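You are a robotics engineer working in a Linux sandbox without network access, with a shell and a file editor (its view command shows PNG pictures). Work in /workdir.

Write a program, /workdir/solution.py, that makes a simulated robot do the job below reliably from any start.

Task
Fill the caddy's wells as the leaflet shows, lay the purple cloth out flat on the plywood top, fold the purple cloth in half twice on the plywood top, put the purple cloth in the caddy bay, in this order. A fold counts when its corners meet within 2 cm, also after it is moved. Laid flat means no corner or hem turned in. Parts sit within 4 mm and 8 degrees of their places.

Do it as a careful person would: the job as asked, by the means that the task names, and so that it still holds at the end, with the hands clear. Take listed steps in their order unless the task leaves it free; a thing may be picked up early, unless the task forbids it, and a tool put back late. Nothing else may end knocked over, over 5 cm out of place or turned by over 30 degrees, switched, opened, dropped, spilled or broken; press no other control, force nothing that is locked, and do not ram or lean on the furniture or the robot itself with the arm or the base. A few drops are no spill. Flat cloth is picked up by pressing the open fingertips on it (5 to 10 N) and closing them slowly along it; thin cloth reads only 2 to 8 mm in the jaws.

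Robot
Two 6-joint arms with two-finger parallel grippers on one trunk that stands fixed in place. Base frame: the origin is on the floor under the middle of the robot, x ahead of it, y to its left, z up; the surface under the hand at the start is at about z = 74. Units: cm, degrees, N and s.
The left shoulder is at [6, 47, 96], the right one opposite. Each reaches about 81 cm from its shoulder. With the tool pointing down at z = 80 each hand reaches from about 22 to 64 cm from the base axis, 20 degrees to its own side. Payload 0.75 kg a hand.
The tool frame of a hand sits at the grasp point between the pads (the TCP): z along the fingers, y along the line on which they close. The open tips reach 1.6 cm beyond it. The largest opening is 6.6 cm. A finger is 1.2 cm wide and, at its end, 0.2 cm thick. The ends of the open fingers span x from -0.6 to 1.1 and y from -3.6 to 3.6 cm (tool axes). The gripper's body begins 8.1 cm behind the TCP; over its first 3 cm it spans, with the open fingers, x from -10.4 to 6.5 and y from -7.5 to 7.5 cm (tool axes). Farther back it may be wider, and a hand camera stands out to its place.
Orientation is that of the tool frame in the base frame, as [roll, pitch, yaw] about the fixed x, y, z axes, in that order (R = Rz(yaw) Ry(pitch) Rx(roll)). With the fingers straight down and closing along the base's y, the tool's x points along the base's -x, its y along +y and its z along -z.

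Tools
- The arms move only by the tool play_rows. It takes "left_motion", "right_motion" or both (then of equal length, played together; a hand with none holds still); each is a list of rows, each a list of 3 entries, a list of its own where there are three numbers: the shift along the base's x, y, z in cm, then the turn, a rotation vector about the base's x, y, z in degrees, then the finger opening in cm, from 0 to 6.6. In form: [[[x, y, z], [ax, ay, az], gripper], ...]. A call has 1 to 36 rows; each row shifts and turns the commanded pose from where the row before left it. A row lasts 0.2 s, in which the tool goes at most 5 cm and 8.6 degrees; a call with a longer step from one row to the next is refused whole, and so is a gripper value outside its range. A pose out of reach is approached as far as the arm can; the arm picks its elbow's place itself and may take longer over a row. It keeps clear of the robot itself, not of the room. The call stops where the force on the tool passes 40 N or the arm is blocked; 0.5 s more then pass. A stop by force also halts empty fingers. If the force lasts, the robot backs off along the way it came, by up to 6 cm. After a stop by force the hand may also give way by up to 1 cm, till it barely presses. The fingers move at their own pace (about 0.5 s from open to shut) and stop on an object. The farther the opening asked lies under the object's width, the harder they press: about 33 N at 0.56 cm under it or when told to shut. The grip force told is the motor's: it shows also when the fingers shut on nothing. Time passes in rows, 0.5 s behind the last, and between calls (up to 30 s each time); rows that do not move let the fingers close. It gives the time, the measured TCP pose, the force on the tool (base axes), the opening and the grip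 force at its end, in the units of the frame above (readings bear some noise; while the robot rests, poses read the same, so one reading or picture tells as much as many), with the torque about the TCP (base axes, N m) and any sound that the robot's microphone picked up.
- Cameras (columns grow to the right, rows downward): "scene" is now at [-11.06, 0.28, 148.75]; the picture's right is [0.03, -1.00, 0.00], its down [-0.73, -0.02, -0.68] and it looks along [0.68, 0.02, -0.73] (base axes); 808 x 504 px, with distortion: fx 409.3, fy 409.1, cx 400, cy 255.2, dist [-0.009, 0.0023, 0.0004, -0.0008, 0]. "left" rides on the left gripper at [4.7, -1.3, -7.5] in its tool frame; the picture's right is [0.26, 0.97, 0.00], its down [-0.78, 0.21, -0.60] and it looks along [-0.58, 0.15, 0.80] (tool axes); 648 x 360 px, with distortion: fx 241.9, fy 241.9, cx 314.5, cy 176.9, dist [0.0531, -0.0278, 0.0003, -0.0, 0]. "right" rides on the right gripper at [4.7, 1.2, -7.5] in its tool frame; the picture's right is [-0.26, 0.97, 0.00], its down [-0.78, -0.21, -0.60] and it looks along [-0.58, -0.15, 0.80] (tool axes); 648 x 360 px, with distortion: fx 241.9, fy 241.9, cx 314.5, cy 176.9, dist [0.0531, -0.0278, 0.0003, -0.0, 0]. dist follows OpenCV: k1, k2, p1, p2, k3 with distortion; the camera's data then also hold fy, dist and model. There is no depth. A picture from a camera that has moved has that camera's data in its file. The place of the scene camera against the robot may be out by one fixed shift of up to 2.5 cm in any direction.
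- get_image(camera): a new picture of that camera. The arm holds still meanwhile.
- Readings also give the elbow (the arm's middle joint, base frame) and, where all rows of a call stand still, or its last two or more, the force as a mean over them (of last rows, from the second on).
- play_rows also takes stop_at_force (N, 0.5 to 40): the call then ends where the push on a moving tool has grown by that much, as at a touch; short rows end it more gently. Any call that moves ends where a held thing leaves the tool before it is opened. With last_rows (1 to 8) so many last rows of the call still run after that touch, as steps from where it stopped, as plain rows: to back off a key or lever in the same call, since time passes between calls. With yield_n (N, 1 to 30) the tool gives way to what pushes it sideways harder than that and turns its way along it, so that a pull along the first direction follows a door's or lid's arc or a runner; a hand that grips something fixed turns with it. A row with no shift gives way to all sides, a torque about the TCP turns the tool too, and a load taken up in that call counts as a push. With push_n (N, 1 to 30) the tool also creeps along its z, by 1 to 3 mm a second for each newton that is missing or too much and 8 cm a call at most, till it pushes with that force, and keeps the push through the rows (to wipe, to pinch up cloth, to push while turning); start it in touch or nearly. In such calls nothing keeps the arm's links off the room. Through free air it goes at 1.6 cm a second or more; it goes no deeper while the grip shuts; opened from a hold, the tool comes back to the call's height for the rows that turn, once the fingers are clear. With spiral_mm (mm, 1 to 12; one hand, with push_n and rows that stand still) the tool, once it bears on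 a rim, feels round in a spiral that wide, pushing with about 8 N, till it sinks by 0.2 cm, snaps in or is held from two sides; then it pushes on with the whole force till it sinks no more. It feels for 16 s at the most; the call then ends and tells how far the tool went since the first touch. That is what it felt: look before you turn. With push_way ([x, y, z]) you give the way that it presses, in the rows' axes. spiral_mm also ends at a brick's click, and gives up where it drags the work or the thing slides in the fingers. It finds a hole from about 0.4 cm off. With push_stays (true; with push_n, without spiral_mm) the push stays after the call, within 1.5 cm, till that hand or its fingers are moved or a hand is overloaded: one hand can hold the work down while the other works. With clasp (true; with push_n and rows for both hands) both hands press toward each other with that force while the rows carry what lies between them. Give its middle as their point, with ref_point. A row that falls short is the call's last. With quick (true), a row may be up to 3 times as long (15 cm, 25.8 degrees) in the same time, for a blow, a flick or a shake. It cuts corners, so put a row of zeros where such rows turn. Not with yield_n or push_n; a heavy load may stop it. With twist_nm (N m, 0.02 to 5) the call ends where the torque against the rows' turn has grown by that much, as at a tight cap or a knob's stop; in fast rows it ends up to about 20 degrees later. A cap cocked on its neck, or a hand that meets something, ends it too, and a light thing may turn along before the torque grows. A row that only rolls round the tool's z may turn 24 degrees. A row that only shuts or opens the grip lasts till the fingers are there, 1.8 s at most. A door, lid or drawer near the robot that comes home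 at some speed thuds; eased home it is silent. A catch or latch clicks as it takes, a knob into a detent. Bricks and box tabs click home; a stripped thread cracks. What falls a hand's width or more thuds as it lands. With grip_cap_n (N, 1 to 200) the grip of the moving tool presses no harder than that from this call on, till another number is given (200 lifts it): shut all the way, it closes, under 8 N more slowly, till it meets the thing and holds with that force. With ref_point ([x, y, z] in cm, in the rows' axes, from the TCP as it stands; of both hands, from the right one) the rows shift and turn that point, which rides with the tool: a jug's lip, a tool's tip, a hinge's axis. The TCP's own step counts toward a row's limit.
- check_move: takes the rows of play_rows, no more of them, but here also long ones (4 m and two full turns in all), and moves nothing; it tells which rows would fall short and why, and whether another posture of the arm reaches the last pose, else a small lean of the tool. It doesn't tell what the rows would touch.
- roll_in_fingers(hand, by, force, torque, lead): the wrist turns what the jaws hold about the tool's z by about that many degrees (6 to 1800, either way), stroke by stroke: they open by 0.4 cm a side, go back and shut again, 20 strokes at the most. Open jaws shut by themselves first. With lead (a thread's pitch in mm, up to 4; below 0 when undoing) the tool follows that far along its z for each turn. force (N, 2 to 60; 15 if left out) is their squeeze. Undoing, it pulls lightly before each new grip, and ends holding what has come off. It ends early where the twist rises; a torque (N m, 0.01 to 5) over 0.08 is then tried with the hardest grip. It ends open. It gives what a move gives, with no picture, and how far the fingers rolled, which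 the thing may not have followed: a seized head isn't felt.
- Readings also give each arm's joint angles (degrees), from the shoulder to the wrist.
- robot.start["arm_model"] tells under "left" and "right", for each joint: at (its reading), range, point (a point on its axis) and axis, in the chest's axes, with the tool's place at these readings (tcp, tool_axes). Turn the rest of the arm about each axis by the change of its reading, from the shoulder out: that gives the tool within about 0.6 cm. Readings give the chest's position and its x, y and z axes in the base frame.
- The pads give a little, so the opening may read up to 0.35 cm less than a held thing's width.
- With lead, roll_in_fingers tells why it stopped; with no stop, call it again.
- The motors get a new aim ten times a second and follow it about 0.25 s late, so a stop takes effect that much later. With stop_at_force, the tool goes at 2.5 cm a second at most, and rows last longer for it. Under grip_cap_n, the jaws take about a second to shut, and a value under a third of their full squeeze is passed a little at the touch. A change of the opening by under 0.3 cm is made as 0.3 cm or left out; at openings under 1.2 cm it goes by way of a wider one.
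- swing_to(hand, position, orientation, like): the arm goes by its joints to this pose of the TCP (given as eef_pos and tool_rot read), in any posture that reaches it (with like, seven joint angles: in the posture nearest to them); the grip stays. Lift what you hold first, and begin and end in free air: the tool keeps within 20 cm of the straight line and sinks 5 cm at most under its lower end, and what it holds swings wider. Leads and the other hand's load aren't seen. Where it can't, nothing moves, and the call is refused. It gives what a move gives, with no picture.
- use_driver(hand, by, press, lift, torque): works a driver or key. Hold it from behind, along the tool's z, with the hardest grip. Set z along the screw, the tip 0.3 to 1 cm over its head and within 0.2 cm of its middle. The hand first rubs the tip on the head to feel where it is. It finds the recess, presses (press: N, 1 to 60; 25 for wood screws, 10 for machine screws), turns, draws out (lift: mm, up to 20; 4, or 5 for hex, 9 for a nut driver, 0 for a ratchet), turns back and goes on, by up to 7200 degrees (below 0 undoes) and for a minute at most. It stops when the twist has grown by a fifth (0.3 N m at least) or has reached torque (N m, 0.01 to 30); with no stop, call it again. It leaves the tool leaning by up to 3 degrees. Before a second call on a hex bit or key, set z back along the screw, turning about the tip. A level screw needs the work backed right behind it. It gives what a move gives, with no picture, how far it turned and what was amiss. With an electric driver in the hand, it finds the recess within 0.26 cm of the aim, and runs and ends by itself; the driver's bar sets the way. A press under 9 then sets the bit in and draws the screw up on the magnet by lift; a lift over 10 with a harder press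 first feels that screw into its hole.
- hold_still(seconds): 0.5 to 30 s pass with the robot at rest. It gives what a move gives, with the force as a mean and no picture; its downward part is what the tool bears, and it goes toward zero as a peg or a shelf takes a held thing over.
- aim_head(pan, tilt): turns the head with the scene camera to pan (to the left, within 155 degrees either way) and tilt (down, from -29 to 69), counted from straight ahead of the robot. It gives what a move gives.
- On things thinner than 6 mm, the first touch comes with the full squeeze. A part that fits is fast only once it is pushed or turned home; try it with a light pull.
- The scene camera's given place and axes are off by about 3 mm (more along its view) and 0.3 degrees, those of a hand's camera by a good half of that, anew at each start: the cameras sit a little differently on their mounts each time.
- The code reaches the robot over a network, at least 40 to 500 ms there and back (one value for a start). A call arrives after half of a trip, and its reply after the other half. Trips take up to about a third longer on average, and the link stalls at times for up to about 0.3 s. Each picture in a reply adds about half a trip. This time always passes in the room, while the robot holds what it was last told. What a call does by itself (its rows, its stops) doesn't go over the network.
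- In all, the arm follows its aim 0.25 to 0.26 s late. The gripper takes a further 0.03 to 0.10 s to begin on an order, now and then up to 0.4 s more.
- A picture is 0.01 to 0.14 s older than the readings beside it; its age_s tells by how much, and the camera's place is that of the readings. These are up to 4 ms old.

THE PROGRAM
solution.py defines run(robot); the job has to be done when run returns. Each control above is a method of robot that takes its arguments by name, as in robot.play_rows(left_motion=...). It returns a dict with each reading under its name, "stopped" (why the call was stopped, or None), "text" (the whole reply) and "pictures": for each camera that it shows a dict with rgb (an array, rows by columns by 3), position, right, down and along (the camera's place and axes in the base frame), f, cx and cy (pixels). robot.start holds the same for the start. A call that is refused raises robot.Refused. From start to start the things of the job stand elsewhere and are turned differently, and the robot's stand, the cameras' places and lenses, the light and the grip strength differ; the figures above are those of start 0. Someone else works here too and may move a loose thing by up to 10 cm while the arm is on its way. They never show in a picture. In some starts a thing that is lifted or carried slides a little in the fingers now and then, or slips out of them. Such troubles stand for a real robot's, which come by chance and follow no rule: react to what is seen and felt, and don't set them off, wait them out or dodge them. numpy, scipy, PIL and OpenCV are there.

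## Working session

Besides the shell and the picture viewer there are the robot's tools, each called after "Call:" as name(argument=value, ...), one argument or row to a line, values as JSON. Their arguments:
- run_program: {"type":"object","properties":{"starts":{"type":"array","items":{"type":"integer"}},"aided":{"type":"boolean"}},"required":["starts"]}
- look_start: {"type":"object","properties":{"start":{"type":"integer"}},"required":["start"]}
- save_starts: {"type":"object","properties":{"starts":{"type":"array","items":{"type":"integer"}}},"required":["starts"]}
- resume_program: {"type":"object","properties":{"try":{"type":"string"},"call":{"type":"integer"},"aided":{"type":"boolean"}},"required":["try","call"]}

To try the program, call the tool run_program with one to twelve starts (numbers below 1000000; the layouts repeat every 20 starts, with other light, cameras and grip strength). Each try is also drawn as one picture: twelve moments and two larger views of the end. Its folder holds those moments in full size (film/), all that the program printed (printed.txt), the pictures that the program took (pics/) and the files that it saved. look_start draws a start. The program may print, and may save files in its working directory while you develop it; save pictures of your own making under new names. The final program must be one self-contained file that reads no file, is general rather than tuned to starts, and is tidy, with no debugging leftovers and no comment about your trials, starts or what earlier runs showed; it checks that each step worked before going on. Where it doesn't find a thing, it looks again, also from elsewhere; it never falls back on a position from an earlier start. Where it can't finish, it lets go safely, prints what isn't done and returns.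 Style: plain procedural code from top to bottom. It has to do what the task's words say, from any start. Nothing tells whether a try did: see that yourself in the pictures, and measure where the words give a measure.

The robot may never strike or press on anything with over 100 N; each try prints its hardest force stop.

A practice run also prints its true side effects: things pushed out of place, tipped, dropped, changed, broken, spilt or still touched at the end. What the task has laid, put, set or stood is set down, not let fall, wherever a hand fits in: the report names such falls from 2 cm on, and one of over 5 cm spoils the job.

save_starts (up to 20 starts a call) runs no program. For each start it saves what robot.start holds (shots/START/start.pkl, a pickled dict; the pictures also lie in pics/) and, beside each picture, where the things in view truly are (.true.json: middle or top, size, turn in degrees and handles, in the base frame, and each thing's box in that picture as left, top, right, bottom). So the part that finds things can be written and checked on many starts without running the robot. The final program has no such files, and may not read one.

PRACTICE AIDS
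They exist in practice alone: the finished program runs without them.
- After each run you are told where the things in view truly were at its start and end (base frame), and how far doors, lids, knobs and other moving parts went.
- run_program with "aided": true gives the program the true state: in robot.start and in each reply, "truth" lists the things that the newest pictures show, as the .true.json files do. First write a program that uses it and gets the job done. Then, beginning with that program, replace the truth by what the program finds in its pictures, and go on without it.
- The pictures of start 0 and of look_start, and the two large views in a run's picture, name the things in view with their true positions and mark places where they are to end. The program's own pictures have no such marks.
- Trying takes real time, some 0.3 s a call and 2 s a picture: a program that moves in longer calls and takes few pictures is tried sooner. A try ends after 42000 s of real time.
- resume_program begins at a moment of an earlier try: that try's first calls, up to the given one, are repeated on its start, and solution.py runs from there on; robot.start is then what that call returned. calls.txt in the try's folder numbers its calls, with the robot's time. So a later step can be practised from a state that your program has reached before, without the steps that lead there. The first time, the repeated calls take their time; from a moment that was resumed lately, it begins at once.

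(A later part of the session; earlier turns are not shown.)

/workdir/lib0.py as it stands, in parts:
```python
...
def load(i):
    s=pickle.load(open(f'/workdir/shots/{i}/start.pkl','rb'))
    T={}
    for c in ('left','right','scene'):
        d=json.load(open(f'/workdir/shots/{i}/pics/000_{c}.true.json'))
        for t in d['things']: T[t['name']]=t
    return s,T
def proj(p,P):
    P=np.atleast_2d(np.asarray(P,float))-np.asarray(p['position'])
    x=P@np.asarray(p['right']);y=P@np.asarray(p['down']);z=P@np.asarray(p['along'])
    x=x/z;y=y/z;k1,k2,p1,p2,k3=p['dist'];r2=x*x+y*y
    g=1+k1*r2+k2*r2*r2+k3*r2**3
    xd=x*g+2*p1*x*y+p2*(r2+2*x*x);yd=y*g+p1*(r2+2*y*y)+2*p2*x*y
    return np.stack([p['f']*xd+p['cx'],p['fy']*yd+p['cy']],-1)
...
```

```bash
cd /workdir && cat src/camera.py src/caddy.py src/items.py src/dev.py
```

```text
# ----------------------------------------------------------------- cameras

def camera_of(picture):
    """The picture with its camera's place and axes as arrays."""
    axes = np.array([picture["right"], picture["down"], picture["along"]], float)
    u, _, vt = np.linalg.svd(axes)
    return {"rgb": picture["rgb"], "pos": np.array(picture["position"], float), "axes": u @ vt,
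            "f": np.array([picture["f"], picture.get("fy", picture["f"])], float),
            "centre": np.array([picture["cx"], picture["cy"]], float),
            "dist": np.array(picture.get("dist", np.zeros(5)), float)}


def distort(cam, x, y):
    k1, k2, p1, p2, k3 = cam["dist"]
    r2 = np.minimum(x * x + y * y, 2.6)
    gain = 1 + r2 * (k1 + r2 * (k2 + r2 * k3))
    return (x * gain + 2 * p1 * x * y + p2 * (r2 + 2 * x * x),
            y * gain + p1 * (r2 + 2 * y * y) + 2 * p2 * x * y)


def project(cam, points):
    local = (np.asarray(points, float) - cam["pos"]) @ cam["axes"].T
    depth = np.maximum(local[..., 2], 0.3)
    return np.stack(distort(cam, local[..., 0] / depth, local[..., 1] / depth), -1) * cam["f"] + cam["centre"]


def rays(cam, pixels):
    seen = (np.asarray(pixels, float) - cam["centre"]) / cam["f"]
    x, y = seen[..., 0], seen[..., 1]
    for _ in range(8):
        dx, dy = distort(cam, x, y)
        x, y = x + seen[..., 0] - dx, y + seen[..., 1] - dy
    return np.stack([x, y, np.ones_like(x)], -1) @ cam["axes"]


def on_plane(cam, pixels, z):
    """Where the pixels' rays meet the level plane at height z."""
    way = rays(cam, pixels)
    return cam["pos"] + way * ((z - cam["pos"][2]) / np.minimum(way[..., 2], -1e-3))[..., None]


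def sample(image, pixels):
    pixels = np.asarray(pixels, np.float32)
    flat = pixels.reshape(-1, 2)
    padded = np.zeros((-(-len(flat) // 1024) * 1024, 2), np.float32)
    padded[:len(flat)] = flat
    values = cv2.remap(image, padded.reshape(-1, 1024, 2), None, cv2.INTER_LINEAR, borderMode=cv2.BORDER_REPLICATE)
    return values.reshape((-1,) + image.shape[2:])[:len(flat)].reshape(pixels.shape[:-1] + image.shape[2:])


def in_picture(cam, pixels, margin=2):
    rows, cols = cam["rgb"].shape[:2]
    u, v = pixels[..., 0], pixels[..., 1]
    return (u >= margin) & (u <= cols - 1 - margin) & (v >= margin) & (v <= rows - 1 - margin)


def moved(cam, change):
    """The camera shifted (cm) and turned about its own place (degrees)."""
    return dict(cam, pos=cam["pos"] + change[:3], axes=cam["axes"] @ rot_vec(change[3:]).T)


FINGER_SHAPES = ([(0.0, -0.2, 1.75), (1.3, -0.2, 1.75), (0.0, 0.3, 1.75), (1.3, 0.3, 1.75), (2.5, 0.2, -4.0),
                  (2.5, 2.2, -4.0), (-0.5, -0.1, -4.0), (-0.5, 2.2, -4.0)],
                 [(2.5, 0.2, -3.9), (2.5, 2.6, -3.9), (-0.5, -0.1, -3.9), (-0.5, 2.6, -3.9), (3.1, 0.2, -4.9),
                  (3.1, 2.8, -4.9), (2.9, 0.2, -6.3), (2.9, 2.8, -6.3), (-1.5, -0.1, -7.5), (-1.5, 2.8, -7.5)])


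def blot(mask, cam, corners, grow=0):
    """Mark in mask what the convex body with these corners covers."""
    corners = np.asarray(corners, float)
    depth = (corners - cam["pos"]) @ cam["axes"][2]
    if depth.max() < 0.3:
        return
    hull = cv2.convexHull(np.clip(project(cam, corners), -3000, 3000).round().astype(np.int32))
    cv2.fillConvexPoly(mask, hull, 1)
    if grow:
        cv2.polylines(mask, [hull], True, 1, 2 * grow)


def finger_mask(cam, pos, rot, opening):
    mask = np.zeros(cam["rgb"].shape[:2], np.uint8)
    for side in (-1, 1):
        for shape in FINGER_SHAPES:
            corners = (np.array(shape) + [0, opening / 2, 0]) * [1, side, 1]
            blot(mask, cam, pos + corners @ rot.T, 3)
    return mask


def visible(cam, pixels):
    """Which pixels lie in the picture and are not hidden."""
    seen = in_picture(cam, pixels, 3)
    if "hidden" in cam:
        u, v = np.where(seen[..., None], pixels, 0).round().astype(int).T
        seen &= cam["hidden"][v, u].T == 0
    return seen


def edge_pixels(cam, edges):
    """Pixels of model edge points, and their normals in the picture."""
    pixels = project(cam, edges[:, :3])
    along = project(cam, edges[:, :3] + 0.02 * edges[:, 3:6]) - pixels
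    normal = np.stack([along[:, 1], -along[:, 0]], 1) / np.maximum(np.linalg.norm(along, axis=1), 1e-9)[:, None]
    outward = project(cam, edges[:, :3] + 0.02 * edges[:, 6:9]) - pixels
    return pixels, normal * np.sign(np.sum(normal * outward, 1))[:, None]


def profiles(image, pixels, normals, reach):
    """The image's values across each edge point, in half-pixel steps, averaged a little along the edge."""
    steps = np.arange(-reach - 1, reach + 1.01, 0.5)
    line = pixels[:, None] + normals[:, None] * steps[:, None]
    side = normals[:, None, ::-1] * [1, -1]
    return steps[2:-2], sum(sample(image, line + k * side) for k in (-1, 0, 1)) / 3


def best_peak(steps, strength):
    """Place and height of the strongest inner peak of each row, nearer peaks preferred."""
    inner = strength[:, 1:-1]
    peaks = np.where((inner >= strength[:, :-2]) & (inner >= strength[:, 2:]), inner, 0)
    best = np.argmax(peaks * (1 - 0.5 * (steps[1:-1] / steps[-1]) ** 2), 1)
    rows = np.arange(len(best))
    before, top, after = strength[rows, best], strength[rows, best + 1], strength[rows, best + 2]
    fine = np.clip(0.5 * (after - before) / np.maximum(2 * top - before - after, 1e-6), -0.5, 0.5)
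    return steps[best + 1] + 0.5 * fine, peaks[rows, best]


def solve_edges(pixels_of, values, goal, normals, weights, information, middle, scale):
    """Robust Gauss-Newton: bring the model's pixels onto the found edges, under a Gaussian prior."""
    for _ in range(3):
        now = pixels_of(values)
        miss = np.sum((goal - now) * normals, 1)
        slopes = np.stack([np.sum((pixels_of(values + 1e-3 * e) - now) * normals, 1) / 1e-3
                           for e in np.eye(len(values))], 1)
        trust = weights / (1 + (miss / scale) ** 2) ** 2
        gained = slopes.T @ (slopes * trust[:, None])
        values = values + np.linalg.solve(gained + information,
                                          slopes.T @ (trust * miss) + information @ (middle - values))
    return values, gained, miss


# ------------------------------------------------- the caddy and its wells

CADDY_HALF, CADDY_HEIGHT, BAY_END, BAY_FLOOR, WALL = (16.6, 10.4), 3.0, 3.4, 0.4, 0.6
WELLS = {"tin": ((12.81, 6.42), (5.78,)), "blue": ((13.21, -0.81), (4.67,)), "green": ((13.2, -7.23), (3.97, 4.0)),
         "red": ((6.61, 6.81), (2.8, 5.22)), "teal": ((6.81, 0.79), (3.58,)), "orange": ((6.81, -3.83), (2.68,)),
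         "white": ((6.81, -8.14), (4.39, 2.41))}


def line_edges(a, b, normal, step):
    count = max(2, int(np.linalg.norm(np.subtract(b, a)) / step))
    share = (np.arange(count)[:, None] + 0.5) / count
    points = np.array(a, float) + share * np.subtract(b, a)
    return np.hstack([points, np.tile(unit(np.subtract(b, a)), (count, 1)), np.tile(normal, (count, 1))])


def rim_edges(middle, size, z, step):
    """Points round a circle or a rectangle: place, tangent and outward normal in each row."""
    if len(size) == 1:
        turn = np.linspace(0, 2 * np.pi, max(12, int(np.pi * size[0] / step)), endpoint=False)
        out = np.stack([np.cos(turn), np.sin(turn), 0 * turn], 1)
        return np.hstack([at_height(middle, z) + out * size[0] / 2, np.cross(UP, out), out])
    sides = []
    for out in np.array([[1.0, 0, 0], [0, 1, 0], [-1, 0, 0], [0, -1, 0]]):
        along = np.cross(UP, out)
        half = np.array([size[0], size[1], 0]) / 2
        mid = at_height(middle, z) + out * half
        sides.append(line_edges(mid - along * (half - 0.15), mid + along * (half - 0.15), out, step))
    return np.vstack(sides)


def caddy_edges(caddy, eye, step=0.45):
    """The caddy's edges as seen from eye, with normals that point to the brighter side."""
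    turn = rot_z(caddy["yaw"])
    local_eye = turn.T @ (eye - caddy["pos"])
    parts = [rim_edges(middle, size, CADDY_HEIGHT, step) for middle, size in WELLS.values()]
    top = rim_edges((0, 0), 2 * np.array(CADDY_HALF), CADDY_HEIGHT, 1.6 * step)
    facing = np.sum((local_eye - top[:, :3]) * top[:, 6:9], 1) > 0
    foot = top[facing] - [0, 0, CADDY_HEIGHT, 0, 0, 0, 0, 0, 0]
    brow = top[facing & (top[:, 0] > BAY_END)] * [1, 1, 1, 1, 1, 1, -1, -1, -1]
    inner = CADDY_HALF[1] - WALL - 0.3
    parts += [top[~facing], foot, brow,
              line_edges((BAY_END, -inner, CADDY_HEIGHT), (BAY_END, inner, CADDY_HEIGHT), (1, 0, 0), step)]
    edges = np.vstack(parts).reshape(-1, 3, 3) @ turn.T
    edges[:, 0] += caddy["pos"]
    firmness = np.ones(len(edges))
    start = sum(len(part) for part in parts[:-3])
    firmness[start:start + len(foot)] = 0.15
    return edges.reshape(-1, 9), firmness


def grey_of(cam):
    return cv2.GaussianBlur(cam["rgb"].astype(np.float32).mean(2), (0, 0), 0.6)


def edge_field(cam, blur):
    """Brightness gradients, flattened so that weak and strong edges count alike."""
    level = cv2.GaussianBlur(np.log(grey_of(cam) + 8), (0, 0), blur)
    field = np.dstack([cv2.Sobel(level, cv2.CV_32F, 1, 0), cv2.Sobel(level, cv2.CV_32F, 0, 1)]) * (blur / 8)
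    field /= np.linalg.norm(field, axis=2, keepdims=True) + 0.05
    if "hidden" in cam:
        field[cam["hidden"] > 0] = 0
    field[[0, -1]] = 0
    field[:, [0, -1]] = 0
    return field


def coarse_turn(cam, caddy, span):
    """The camera turned, by up to span degrees, to where the caddy's edges match best."""
    edges, _ = caddy_edges(caddy, cam["pos"], 0.9)
    _, normals = edge_pixels(cam, edges)
    field = edge_field(cam, 2.2)
    local = (edges[:, :3] - cam["pos"]) @ cam["axes"].T
    near = local[:, 2] > 0.45 * np.linalg.norm(local, axis=1)
    grid = np.arange(-span, span + 0.01, 0.75)
    turns = np.array([(a, b, c) for a in grid for b in grid for c in (-2.5, 0, 2.5)])
    turned = np.einsum("kij,nj->kni", Rotation.from_rotvec(turns, degrees=True).as_matrix(), local[near])
    pixels = project(dict(cam, pos=np.zeros(3), axes=np.eye(3)), turned)
    score = np.sum(sample(field, pixels) * normals[near], (1, 2)) * (1 - 0.1 * np.sum(turns ** 2, 1) / span ** 2)
    return dict(cam, axes=rot_vec(turns[np.argmax(score)]) @ cam["axes"])


def shifted_caddy(caddy, change):
    return {"pos": caddy["pos"] + [change[0], change[1], 0], "yaw": caddy["yaw"] + change[2]}


def caddy_point(caddy, x, y, z=0.0):
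    return caddy["pos"] + rot_z(caddy["yaw"]) @ np.array([x, y, z], float)


def fit_caddy(cam, caddy, spread, reaches=(7, 5, 3, 2, 2), start=None):
    """Lay the caddy's model on the picture by moving the camera (6 values) and the caddy (3), within spread.

    Gives the camera, the caddy, the camera's information matrix, how many edge points agree, and their share."""
    grey = grey_of(cam)
    prior = np.diag(1 / np.asarray(spread, float) ** 2)
    change = np.zeros(9)
    if start is not None:
        change[:6] = np.r_[start["pos"] - cam["pos"], vec_rot(start["axes"].T @ cam["axes"])]
    for reach in reaches:
        now, placed = moved(cam, change[:6]), shifted_caddy(caddy, change[6:])
        edges, firmness = caddy_edges(placed, now["pos"])
        pixels, normals = edge_pixels(now, edges)
        use = visible(cam, pixels) & ((edges[:, :3] - now["pos"]) @ now["axes"][2] > 3)
        if use.sum() < 20:
            return cam, caddy, np.zeros((6, 6)), 0, 0.0
        steps, values = profiles(grey, pixels[use], normals[use], reach)
        offset, height = best_peak(steps, values[:, 4:] - values[:, :-4])
        contrast = height / (values.min(1) + 10)
        weights = firmness[use] * np.clip((contrast - 0.04) / 0.15, 0, 1)
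        local = (edges[use, :3] - placed["pos"]) @ rot_z(placed["yaw"])

        def pixels_of(c):
            trial = shifted_caddy(caddy, c[6:])
            return project(moved(cam, c[:6]), trial["pos"] + local @ rot_z(trial["yaw"]).T)

        change, gained, miss = solve_edges(pixels_of, change, pixels[use] + normals[use] * offset[:, None],
                                           normals[use], weights, prior, np.zeros(9), 0.45 * reach)
    agree = (np.abs(miss) < 0.8) & (contrast > 0.06)
    return (moved(cam, change[:6]), shifted_caddy(caddy, change[6:]), gained[:6, :6],
            int(agree.sum()), float(agree.mean()))


def top_view(cam, image, x_range, y_range, z, cell):
    """The image resampled on a level plane: rows run along x, columns along y."""
    xs, ys = np.arange(*x_range, cell), np.arange(*y_range, cell)
    grid = np.stack(np.meshgrid(xs, ys, [z], indexing="ij"), -1)[:, :, 0]
    pixels = project(cam, grid).astype(np.float32)
    return cv2.remap(image, pixels, None, cv2.INTER_LINEAR, borderMode=cv2.BORDER_REPLICATE), grid, pixels


def search_caddy(cam, table_z):
    """Rough place of the caddy: a dark slab with bright sides, then its edges."""
    cell = 0.5
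    grey, grid, _ = top_view(cam, grey_of(cam), (5, 100), (-70, 60), table_z + CADDY_HEIGHT, cell)
    dark = np.clip(2.4 - 3 * grey / np.median(grey[grid[..., 0] > 25]), -1, 1).astype(np.float32)
    u, v = np.meshgrid(np.arange(-20, 20.1, cell), np.arange(-20, 20.1, cell), indexing="ij")
    best = (-np.inf,)
    for yaw in range(-40, 41, 5):
        x, y = np.tensordot(rot_z(-yaw)[:2, :2], np.stack([u, v]), 1)
        beyond = np.maximum(np.abs(x) - CADDY_HALF[0], np.abs(y) - CADDY_HALF[1])
        slab = (x > -6) * ((beyond < 0) * 0.5 - ((beyond > 0.5) & (beyond < 3)))
        score = cv2.matchTemplate(dark, slab.astype(np.float32), cv2.TM_CCORR)
        i, j = np.unravel_index(np.argmax(score), score.shape)
        best = max(best, (score[i, j], yaw, i + len(u) // 2, j + len(u) // 2))
    rough = {"pos": at_height(grid[best[2], best[3]], table_z), "yaw": float(best[1])}
    field = edge_field(cam, 1.3)
    steps = np.arange(-2.4, 2.41, 0.3)
    shifts = np.array([(a, b, 0) for a in steps for b in steps])
    best = (-np.inf,)
    for turn in np.arange(-6, 6.1, 2):
        edges, _ = caddy_edges(shifted_caddy(rough, (0, 0, turn)), cam["pos"], 0.9)
        _, normals = edge_pixels(cam, edges)
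        score = np.sum(sample(field, project(cam, edges[:, :3] + shifts[:, None])) * normals, (1, 2))
        best = max(best, (score.max(), *shifts[np.argmax(score), :2], turn))
    return shifted_caddy(rough, best[1:])


# --------------------------------------------------------------- the parts

# Each part is a stack of pieces: (diameter or two side lengths, foot, top, radius of the edges).
PARTS = {"tin": [((5.6,), 0.0, 3.9, 0.1), ((5.7,), 3.9, 4.8, 0.1)],
         "blue": [((4.5,), 0.0, 9.0, 0.2), ((4.1,), 9.0, 11.2, 0.2)],
         "green": [((3.8, 3.8), 0.0, 7.4, 0.2), ((2.2,), 7.4, 9.2, 0.1)],
         "red": [((2.6, 5.0), 0.0, 8.0, 0.2), ((2.0,), 8.0, 9.8, 0.1)],
         "teal": [((3.4,), 0.0, 8.0, 0.2), ((2.2,), 8.0, 10.0, 0.1)],
         "orange": [((2.5,), 0.0, 4.8, 0.2), ((2.0,), 4.8, 6.8, 0.1)],
         "white": [((4.2, 2.2), 0.0, 5.8, 0.15)]}


def piece_distance(piece, local):
    """Signed distance from points, in the part's own axes, to one piece of it."""
    size, foot, top, _ = piece
    rise = np.abs(local[..., 2] - (foot + top) / 2) - (top - foot) / 2
    if len(size) == 1:
        gaps = np.stack([np.hypot(local[..., 0], local[..., 1]) - size[0] / 2, rise], -1)
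    else:
        gaps = np.stack([np.abs(local[..., 0]) - size[0] / 2, np.abs(local[..., 1]) - size[1] / 2, rise], -1)
    return np.linalg.norm(np.maximum(gaps, 0), axis=-1) + np.minimum(gaps.max(-1), 0)


def piece_corners(piece):
    size, foot, top, _ = piece
    if len(size) == 1:
        ring = [direction(turn) * size[0] / 2 for turn in range(0, 360, 20)]
    else:
        ring = [(a * size[0] / 2, b * size[1] / 2) for a in (-1, 1) for b in (-1, 1)]
    return np.array([at_height(point, z) for point in ring for z in (foot, top)])


def piece_outline(piece, eye, step):
    """The outline of one piece as seen from eye, in the part's own axes, with outward normals."""
    size, foot, top, radius = piece
    core = np.array(size) - 2 * radius
    low, high = foot + radius, top - radius
    found = []
    for z, way in ((low, -1), (high, 1)):
        rim = rim_edges((0, 0), core, z, step)
        side_seen = np.sum((eye - rim[:, :3]) * rim[:, 6:9], 1) > 0
        rim[:, 8] = way
        found.append(rim[side_seen != (way * (eye[2] - z) > 0)])
    if len(size) == 1:
        spread = math.degrees(math.acos(min(1.0, core[0] / 2 / max(math.hypot(eye[0], eye[1]), 1e-6))))
        posts = [direction(heading(eye) + side * spread) * core[0] / 2 for side in (-1, 1) if spread > 0]
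    else:
        posts = [np.array([a, b]) * core / 2 for a in (-1, 1) for b in (-1, 1)
                 if (a * eye[0] > core[0] / 2) != (b * eye[1] > core[1] / 2)]
    found += [line_edges(at_height(post, low), at_height(post, high), at_height(unit(post), 0), step) for post in posts]
    edges = np.vstack(found)
    normal = np.cross(edges[:, 3:6], eye - edges[:, :3])
    normal *= (np.sign(np.sum(normal * edges[:, 6:9], 1)) / np.linalg.norm(normal, axis=1))[:, None]
    return np.hstack([edges[:, :3] + radius * normal, edges[:, 3:6], normal])


def part_outline(name, pos, rot, eye, step=0.25):
    """The visible outlines of a part's pieces, in the base frame."""
    eye = rot.T @ (eye - pos)
    pieces = PARTS[name]
    found = []
    for piece in pieces:
        edges = piece_outline(piece, eye, step)
        way = eye - edges[:, :3]
        way /= np.linalg.norm(way, axis=1, keepdims=True)
        sight = edges[:, None, :3] + way[:, None] * np.arange(0.1, 9, 0.3)[:, None]
        for other in pieces:
            if other is not piece:
                keep = piece_distance(other, sight).min(1) > -0.02
                edges, sight = edges[keep], sight[keep]
        found.append(edges)
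    edges = np.vstack(found).reshape(-1, 3, 3) @ rot.T
    edges[:, 0] += pos
    return edges.reshape(-1, 9)


def blot_part(mask, cam, name, pos, rot, grow=0):
    for piece in PARTS[name]:
        blot(mask, cam, pos + piece_corners(piece) @ rot.T, grow)


def fit_part(cam, name, pos, rot, spread, reaches=(6, 4, 2.5, 2), pivot=0.0, start=None):
    """Lay a part's outline on the picture by a shift and a turn about its axis' point at height pivot.

    Gives its pose, the number of outline points that agree and their share."""
    colours = cv2.GaussianBlur(cam["rgb"].astype(np.float32), (0, 0), 0.6)
    prior = np.diag(1 / np.asarray(spread, float) ** 2)

    def placed(c):
        turned = rot_vec(c[3:]) @ rot
        return pos + c[:3] + (rot - turned)[:, 2] * pivot, turned

    change = np.zeros(6) if start is None else np.array(start, float)
    for reach in reaches:
        now_pos, now_rot = placed(change)
        edges = part_outline(name, now_pos, now_rot, cam["pos"])
        pixels, normals = edge_pixels(cam, edges)
        use = visible(cam, pixels)
        if use.sum() < 12:
            return pos, rot, 0, 0.0
        steps, values = profiles(colours, pixels[use], normals[use], reach)
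        offset, height = best_peak(steps, np.linalg.norm(values[:, 4:] - values[:, :-4], axis=2))
        contrast = height / (np.linalg.norm(values, axis=2).mean(1) + 20)
        weights = np.clip((contrast - 0.04) / 0.15, 0, 1) * 0.5
        local = (edges[use, :3] - now_pos) @ now_rot

        def pixels_of(c):
            trial_pos, trial_rot = placed(c)
            return project(cam, trial_pos + local @ trial_rot.T)

        change, _, miss = solve_edges(pixels_of, change, pixels[use] + normals[use] * offset[:, None],
                                      normals[use], weights, prior, np.zeros(6), 0.5 * reach)
    agree = (np.abs(miss) < 1.0) & (contrast > 0.08)
    fit_part.last = (edges[use], pixels[use] + normals[use] * offset[:, None], normals[use], weights, miss)  # DEV
    return *placed(change), int(agree.sum()), float(agree.mean())


# DEV-ONLY
import pickle as _pickle, time as _time
_REC = []
_T0 = _time.time()
_LOG = [None]


def note(*a):
    if _LOG[0] is None:
        _LOG[0] = open('log.txt', 'a')
    t = _REC[-1]['t'] if _REC else 0
    print('[%d %.0f %.0f]' % (len([r for r in _REC if r['name'] != 'start']), t, _time.time() - _T0),
          *[np.round(x, 2).tolist() if isinstance(x, (np.ndarray, float, np.floating)) else x for x in a], file=_LOG[0], flush=True)


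class _Spy:
    def __init__(self, robot):
        self._r = robot
        self.start = robot.start
        self.Refused = robot.Refused
        self.truth = {}
        self._f = open('rec.pkl', 'wb')
        self._keep('start', {}, robot.start)

    def _keep(self, name, k, r):
        d = {a: b for a, b in r.items() if a != 'pictures'}
        d['pictures'] = {c: {a: b for a, b in p.items() if a != 'rgb'} for c, p in (r.get('pictures') or {}).items()}
        rec = dict(name=name, args=k, reply=d, t=r.get('t', _REC[-1]['t'] if _REC else 0), real=_time.time() - _T0)
        for t in r.get('truth') or []:
            self.truth[t['name']] = t
        _REC.append(rec)
        _pickle.dump(rec, self._f)
        self._f.flush()

    def __getattr__(self, name):
        fn = getattr(self._r, name)

        def call(**k):
            r = fn(**k)
            self._keep(name, k, r)
            return r
        return call
```

```bash
cd /workdir && ls runs shots/0 start0/pics tmp | head -100; cat exp_cal.py exp_fine.py t9.py mont.py lib0.py runlib.py
```

```text
runs:
002_start0
003_start1
003_start2
003_start3
003_start4
003_start5
003_start6
004_start0
004_start13
004_start2
004_start6
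004_start7
005_start0
005_start7

shots/0:
pics
start.pkl

start0/pics:
000_left.json
000_left.png
000_right.json
000_right.png
000_scene.json
000_scene.png

tmp:
a.png
b.png
good.pkl
good2.pkl
m0.png
m1.png
m2.png
m3.png
m4.png
views.pkl


def run(robot):
    robot = _Spy(robot)
    cmd = {h: reading(robot.start, h) for h in ('left', 'right')}
    def go(h, p, R, g=6.6, hold=2, **k):
        p0, R0 = cmd[h]
        d = np.array(p) - p0; w = vec_rot(R @ R0.T)
        n = int(max(np.linalg.norm(d) / 4.5, np.linalg.norm(w) / 7)) + 1
        r = robot.play_rows(**{h + '_motion': [[list(d / n), list(w / n), g]] * n + [[[0, 0, 0], [0, 0, 0], g]] * hold}, **k)
        cmd[h] = (np.array(p, float), R)
        _REC[-1]['cmd'] = cmd[h]
        note(h, np.array(p), reading(r, h)[0] - p, r['stopped'])
        return r
    go('left', [30, 62, 105], tool_rot(0)); go('right', [30, -62, 105], tool_rot(0))
    robot.aim_head(pan=0, tilt=50)
    robot.get_image(camera='scene')
    bay = np.array(robot.truth['caddy bay']['top'])
    rng = np.random.default_rng(int(abs(robot.start['left_eef_pos'][0] * 100)))
    for h, sg, N in (('right', 1, 22), ('left', -1, 12)):
        k = 0
        go(h, [33, -25 * sg, 100], tool_rot(20 * sg, 10))
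        for tries in range(20000):
            az = sg * rng.uniform(-50, 90); tilt = rng.uniform(-10, 40)
            R = tool_rot(az, tilt)
            tgt = bay + [rng.uniform(10, 18), rng.uniform(-4, 4), 2.6]
            ray = R @ unit([-0.3, -0.1 * sg, 0.95])
            p = tgt - ray * rng.uniform(18, 36) - R @ np.array([4.7, 1.2 * sg, -7.5])
            q = inverse(h, p, R)
            if q is None or p[2] < 91 or q[2] < 30 or q[4] < 25 or q[4] > 120 or abs(q[5]) > 150 or p[0] > bay[0] + 14 or p[0] < 24: continue
            go(h, p, R, rng.choice([6.6, 6.6, 3.0, 0.0]))
            robot.get_image(camera=h)
            if k % 4 == 0: robot.get_image(camera='scene')
            k += 1
            if k >= N: break
        if h == 'right':
            for name, t in list(robot.truth.items()):
                if 'foot_top_z' in t and 'caddy' not in name:
                    c = np.array(t['centre']); az = heading(c - SHOULDER[h]) + rng.uniform(-30, 30)
                    for tilt in (0, 10, 20, 30, 40):
                        R = tool_rot(az, tilt); p = at_height(c, t['foot_top_z'][1] - 2) - R[:, 2] * 4
                        p[2] = 90 + tilt * 0.05
                        q = inverse(h, p, R)
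                        if q is not None and q[2] > 28 and q[4] > 20:
                            go(h, p, R); robot.get_image(camera=h); break
        go(h, [30, -62 * sg, 105], tool_rot(0))


def run(robot):
    robot = _Spy(robot)
    cmd = {h: reading(robot.start, h) for h in ('left', 'right')}
    def go(h, p, R, g=2.0, hold=0, step=4.5, **k):
        p0, R0 = cmd[h]
        d = np.array(p) - p0; w = vec_rot(R @ R0.T)
        n = int(max(np.linalg.norm(d) / step, np.linalg.norm(w) / 7)) + 1
        r = robot.play_rows(**{h + '_motion': [[list(d / n), list(w / n), g]] * n + [[[0, 0, 0], [0, 0, 0], g]] * hold}, **k)
        cmd[h] = (np.array(p, float), R)
        return r
    go('left', [30, 62, 105], tool_rot(0))
    h = 'right'
    for k, (p, az, tilt) in enumerate([((56, -5, 92), 45, 40), ((45, -15, 92), 0, 20), ((50, 2, 92), 60, 38), ((55, -15, 92), 10, 30), ((48, -12, 92), 30, 10), ((57, -3, 92), 30, 45)]):
        p = np.array(p, float); R = tool_rot(az, tilt)
        go(h, [35, -30, 98], tool_rot(20, 20))
        go(h, p + [0, 0, 4], R)
        def show(tag, r, tp):
            m, M = reading(r, h)
            e = m - tp; w = vec_rot(M @ R.T)
            note(k, tag, 'e', e, 'w', w.round(1), 'tip', e + np.cross(np.radians(w), [0, 0, -8]), 'F', r[h + '_contact_force'])
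            return e, w
        r = go(h, p, R, step=2, hold=1)
        e, w = show('arrive', r, p)
        if k % 3 == 0:
            r = robot.hold_still(seconds=1.5); e, w = show('wait', r, p)
        for i in range(5):
            r = go(h, cmd[h][0] - e, rot_vec(-w) @ cmd[h][1], hold=k % 2)
            e, w = show('fix', r, p)
        for dz in (0.5, 0.5, 1.5):
            p = p - [0, 0, dz]
            r = go(h, cmd[h][0] - [0, 0, dz], cmd[h][1], step=0.5)
            e, w = show('down', r, p)
exec(open('src/base.py').read()+open('src/camera.py').read()+open('src/caddy.py').read())
import lib0,time
from runlib import *
np.set_printoptions(precision=2,suppress=True,linewidth=200)
for i in range(20):
    s,T=lib0.load(i);cam=camera_of(s['pictures']['scene']);t=time.time()
    c=search_caddy(cam,74.)
    c2,cd,info,n,sh=fit_caddy(cam,c,[.01,.01,1.5,.3,.3,.01,3,3,5],(4,3,2,2))
    print(i,cd['pos']-np.array(T['caddy bay']['top'])-[6.4,0,-.4],round(cd['yaw'],2),(c2['pos']-cam['pos'])[2].round(2),n,round(sh,2),round(time.time()-t,2),end=' | ' if i%2==0 else '\n')
# calibrate run 004 and store item views
import pickle
views=[]
for s in (0,2,6,7,13):
    R=recs(f'runs/004_start{s}',False);T={t['name']:t for r in R for t in r['reply'].get('truth',[])}
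    caddy=dict(pos=np.array(T['caddy bay']['top'])+[6.4,0,-.4],yaw=0);h='right'
    p,Rt=reading(R[0]['reply'],h);c=camera_of(getrgb(R[0]['reply']['pictures'][h]));mount=(Rt.T@(c['pos']-p),c['axes']@Rt)
    err=np.zeros(20);S=[];V=[]
    for r in R:
        if 'right_eef_pos' in r['reply']: last=r['reply']
        if h in r['reply']['pictures']:
            cam=camera_of(getrgb(r['reply']['pictures'][h]));Rt=cam['axes'].T@mount[1];p=cam['pos']-Rt@mount[0];q=inverse(h,p,Rt)
            cam['hidden']=finger_mask(cam,p,Rt,last[h+'_opening']);V.append((cam,q))
            c2,_,info,n,sh=fit_caddy(cam,caddy,[1.5]*3+[4]*3+[1e-3]*3,start=coarse_turn(cam,caddy,7.5))
            if n>150 and sh>0.7:
                W=np.linalg.cholesky(np.linalg.inv(0.3*np.linalg.inv(info+1e-3*np.eye(6))+np.diag([.02]*3+[.05]*3)**2)).T
                S.append((q,c2['pos'],c2['axes'],W))
    err,res=fit_errors(h,err,mount,S);print(s,len(S),err,res.mean().round(1),res.max().round(1))
    for cam,q in V:
        pos,axes=true_camera(h,err,q,mount);views.append((s,dict(cam,pos=pos,axes=axes),T))
pickle.dump(views,open('tmp/views.pkl','wb'))
NAMES={'wax tin':'tin','pocket lube can':'blue','tyre sealant bottle':'green','chrome polish bottle':'red','visor spray bottle':'teal','touch-up paint bottle':'orange','spare bulb case':'white'}
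out=[]
for nm in NAMES:
    cand=[]
    for s,cam,T in views:
        c=np.array(T[nm]['centre']);u=project(cam,np.array([c,c+[0,0,T[nm]['size'][2]/2],c-[0,0,T[nm]['size'][2]/2]]));d=np.linalg.norm(c-cam['pos'])
        if visible(cam,u).all() and in_picture(cam,u,22).all() and (c-cam['pos'])@cam['axes'][2]>5: cand.append((np.linalg.norm(u[1]-u[2]),len(cand),cam,u[0]))
    cand.sort(key=lambda a:-a[0]);col=[]
    for _,_,cam,u in cand[:9:3]:
        col.append(cv2.resize(cv2.getRectSubPix(cam['rgb'],(150,150),tuple(u.astype(float))),(225,225))[:,:,::-1])
    out.append(np.vstack(col))
cv2.imwrite('tmp/a.png',np.hstack(out))
import sys,cv2,numpy as np
# usage: mont.py out cols scale files...
out,cols,sc=sys.argv[1],int(sys.argv[2]),float(sys.argv[3])
import os,glob
if os.path.exists(out): os.remove(out)
ims=[]
for f in sys.argv[4:]:
    crop=None
    if '@' in f: f,c=f.split('@'); crop=list(map(int,c.split(',')))
    im=cv2.imread(f)
    if crop: im=im[crop[1]:crop[3],crop[0]:crop[2]]
    im=cv2.resize(im,None,fx=sc,fy=sc,interpolation=cv2.INTER_CUBIC if sc>1 else cv2.INTER_AREA)
    cv2.putText(im,f.split('/')[-1][:-4],(3,12),0,0.42,(0,255,255),1)
    ims.append(im)
H=max(i.shape[0] for i in ims);W=max(i.shape[1] for i in ims)
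ims=[np.pad(i,((0,H-i.shape[0]),(0,W-i.shape[1]),(0,0))) for i in ims]
while len(ims)%cols: ims.append(ims[0]*0)
cv2.imwrite(out,np.vstack([np.hstack(ims[k:k+cols]) for k in range(0,len(ims),cols)]))
import json,pickle,numpy as np,cv2
def load(i):
    s=pickle.load(open(f'/workdir/shots/{i}/start.pkl','rb'))
    T={}
    for c in ('left','right','scene'):
        d=json.load(open(f'/workdir/shots/{i}/pics/000_{c}.true.json'))
        for t in d['things']: T[t['name']]=t
    return s,T
def proj(p,P):
    P=np.atleast_2d(np.asarray(P,float))-np.asarray(p['position'])
    x=P@np.asarray(p['right']);y=P@np.asarray(p['down']);z=P@np.asarray(p['along'])
    x=x/z;y=y/z;k1,k2,p1,p2,k3=p['dist'];r2=x*x+y*y
    g=1+k1*r2+k2*r2*r2+k3*r2**3
    xd=x*g+2*p1*x*y+p2*(r2+2*x*x);yd=y*g+p1*(r2+2*y*y)+2*p2*x*y
    return np.stack([p['f']*xd+p['cx'],p['fy']*yd+p['cy']],-1)
def ortho(p,x0,x1,y0,y1,z,res):
    xs=np.arange(x1,x0,-res);ys=np.arange(y1,y0,-res)
    X,Y=np.meshgrid(xs,ys,indexing='ij')
    uv=proj(p,np.stack([X.ravel(),Y.ravel(),np.full(X.size,z)],-1)).astype(np.float32)
    return cv2.remap(p['rgb'],uv[:,0].reshape(X.shape),uv[:,1].reshape(X.shape),cv2.INTER_CUBIC)
import pickle,glob,cv2,numpy as np,os
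def recs(d,imgs=True):
    out=[]
    with open(d+'/rec.pkl','rb') as f:
        while True:
            try: out.append(pickle.load(f))
            except Exception: break
    for cam in ('scene','left','right'):
        files=sorted(glob.glob(f'{d}/pics/*_{cam}.png'),key=lambda s:int(os.path.basename(s).split('_')[0]))
        rs=[r for r in out if cam in r['reply']['pictures']]
        if len(files)>len(rs): files=files[-len(rs):] if rs else []
        for r,f in zip(rs,files):
            r['reply']['pictures'][cam]['file']=f
            if imgs: r['reply']['pictures'][cam]['rgb']=cv2.imread(f)[:,:,::-1].copy()
    return out
def getrgb(p):
    if 'rgb' not in p: p['rgb']=cv2.imread(p['file'])[:,:,::-1].copy()
    return p
```

View /workdir/start0/pics/000_scene.png

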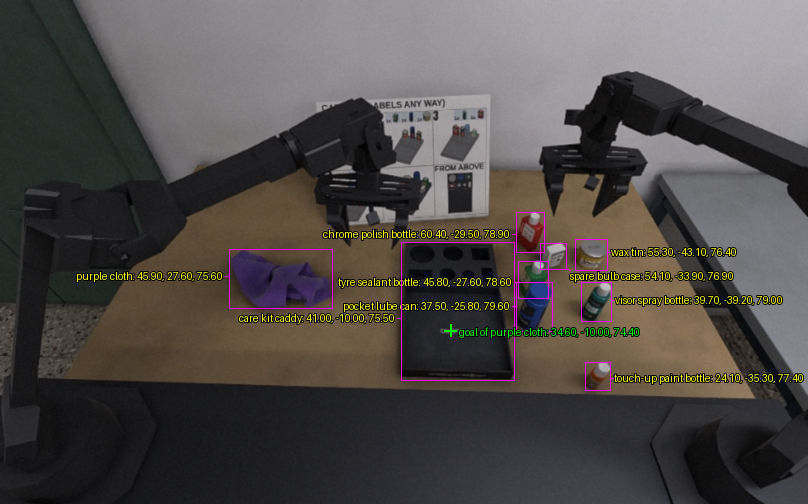

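```bash
cd /workdir && python3 -c "
import lib0,numpy as np
for i in range(20):
    s,T=lib0.load(i);c=T['purple cloth'];b=T['caddy bay']['top']
    if i==0: print(c)
    print(i,b[:2],np.round(c['own_corners'],0).tolist(),c['lies_open'])
"; ls runs/003_start1 runs/003_start1/pics runs/003_start1/film; python3 mont.py tmp/a.png 5 1.6 $(for i in 0 1 2 3 4 5 6 7 8 9 10 11 12 13 14 15 16 17 18 19; do python3 - <<E
import lib0,numpy as np
s,T=lib0.load($i);u=lib0.proj(s['pictures']['scene'],T['purple cloth']['centre'])[0].astype(int)
print('shots/$i/pics/000_scene.png@%d,%d,%d,%d'%(max(0,u[0]-85),u[1]-60,u[0]+85,u[1]+60))
E
done)
```

```text
{'name': 'purple cloth', 'centre': [45.9, 27.6, 75.6], 'corners': [[56.3, 39.9, 74.6], [51.6, 41.4, 76.5], [39.8, 20.9, 74.1], [46.9, 17.5, 75.3]], 'top_z': 78.7, 'own_corners': [[41.9, 27.5, 74.1], [43.1, 16.3, 74.1], [39.7, 25.5, 74.1], [56.3, 39.9, 74.6]], 'lies_open': 0.29, 'box': [229, 249, 332, 308]}
0 [34.6, -10.0] [[42.0, 28.0, 74.0], [43.0, 16.0, 74.0], [40.0, 26.0, 74.0], [56.0, 40.0, 75.0]] 0.29
1 [44.6, -10.0] [[41.0, 28.0, 74.0], [48.0, 20.0, 74.0], [40.0, 25.0, 78.0], [50.0, 42.0, 74.0]] 0.21
2 [34.6, 0.0] [[40.0, 36.0, 74.0], [47.0, 30.0, 74.0], [48.0, 31.0, 77.0], [49.0, 50.0, 74.0]] 0.23
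3 [29.6, -5.0] [[34.0, 26.0, 74.0], [38.0, 17.0, 74.0], [33.0, 25.0, 78.0], [47.0, 34.0, 74.0]] 0.2
4 [39.6, -5.0] [[41.0, 33.0, 74.0], [46.0, 25.0, 74.0], [39.0, 29.0, 77.0], [52.0, 45.0, 74.0]] 0.22
5 [29.6, -5.0] [[34.0, 33.0, 74.0], [39.0, 25.0, 74.0], [32.0, 29.0, 78.0], [44.0, 44.0, 74.0]] 0.21
6 [39.6, -20.0] [[38.0, 9.0, 74.0], [45.0, 2.0, 74.0], [37.0, 6.0, 77.0], [50.0, 19.0, 74.0]] 0.21
7 [29.6, -5.0] [[32.0, 20.0, 74.0], [37.0, 12.0, 74.0], [31.0, 18.0, 78.0], [41.0, 33.0, 74.0]] 0.2
8 [39.6, -5.0] [[48.0, 27.0, 74.0], [55.0, 21.0, 74.0], [50.0, 24.0, 81.0], [50.0, 41.0, 74.0]] 0.21
9 [39.6, -5.0] [[42.0, 24.0, 74.0], [47.0, 17.0, 74.0], [42.0, 21.0, 75.0], [56.0, 34.0, 75.0]] 0.21
10 [39.6, -10.0] [[42.0, 30.0, 74.0], [49.0, 22.0, 74.0], [53.0, 22.0, 74.0], [53.0, 44.0, 74.0]] 0.29
11 [39.6, -5.0] [[42.0, 36.0, 74.0], [47.0, 30.0, 74.0], [40.0, 34.0, 74.0], [46.0, 49.0, 74.0]] 0.2
12 [39.6, -15.0] [[43.0, 21.0, 74.0], [48.0, 16.0, 74.0], [42.0, 22.0, 74.0], [49.0, 33.0, 74.0]] 0.21
13 [39.6, -15.0] [[48.0, 20.0, 74.0], [54.0, 12.0, 74.0], [47.0, 22.0, 78.0], [59.0, 34.0, 74.0]] 0.22
14 [39.6, -5.0] [[45.0, 28.0, 74.0], [48.0, 19.0, 74.0], [42.0, 29.0, 74.0], [58.0, 42.0, 74.0]] 0.26
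15 [29.6, -15.0] [[31.0, 14.0, 74.0], [34.0, 4.0, 74.0], [30.0, 14.0, 76.0], [46.0, 22.0, 74.0]] 0.19
16 [34.6, -5.0] [[45.0, 31.0, 74.0], [46.0, 20.0, 74.0], [41.0, 26.0, 75.0], [58.0, 41.0, 74.0]] 0.26
17 [44.6, -10.0] [[43.0, 20.0, 74.0], [46.0, 10.0, 74.0], [42.0, 20.0, 77.0], [56.0, 31.0, 74.0]] 0.22
18 [34.6, -10.0] [[39.0, 27.0, 74.0], [44.0, 18.0, 74.0], [36.0, 22.0, 78.0], [51.0, 37.0, 74.0]] 0.22
19 [39.6, -5.0] [[47.0, 27.0, 74.0], [54.0, 19.0, 74.0], [46.0, 26.0, 78.0], [57.0, 40.0, 74.0]] 0.19
runs/003_start1:
calls.txt
film
film.png
pics
printed.txt
solution.py

runs/003_start1/film:
00_0s.png
01_0s.png
02_4s.png
03_4s.png
04_4s.png
05_10s.png
06_10s.png
07_12s.png
08_12s.png
09_12s.png
10_12s.png
11_12s.png

runs/003_start1/pics:
000_left.json
000_left.png
000_right.json
000_right.png
000_scene.json
000_scene.png
003_scene.json
003_scene.png
005_left.json
005_left.png
010_scene.json
010_scene.png
011_left.json
011_left.png
```

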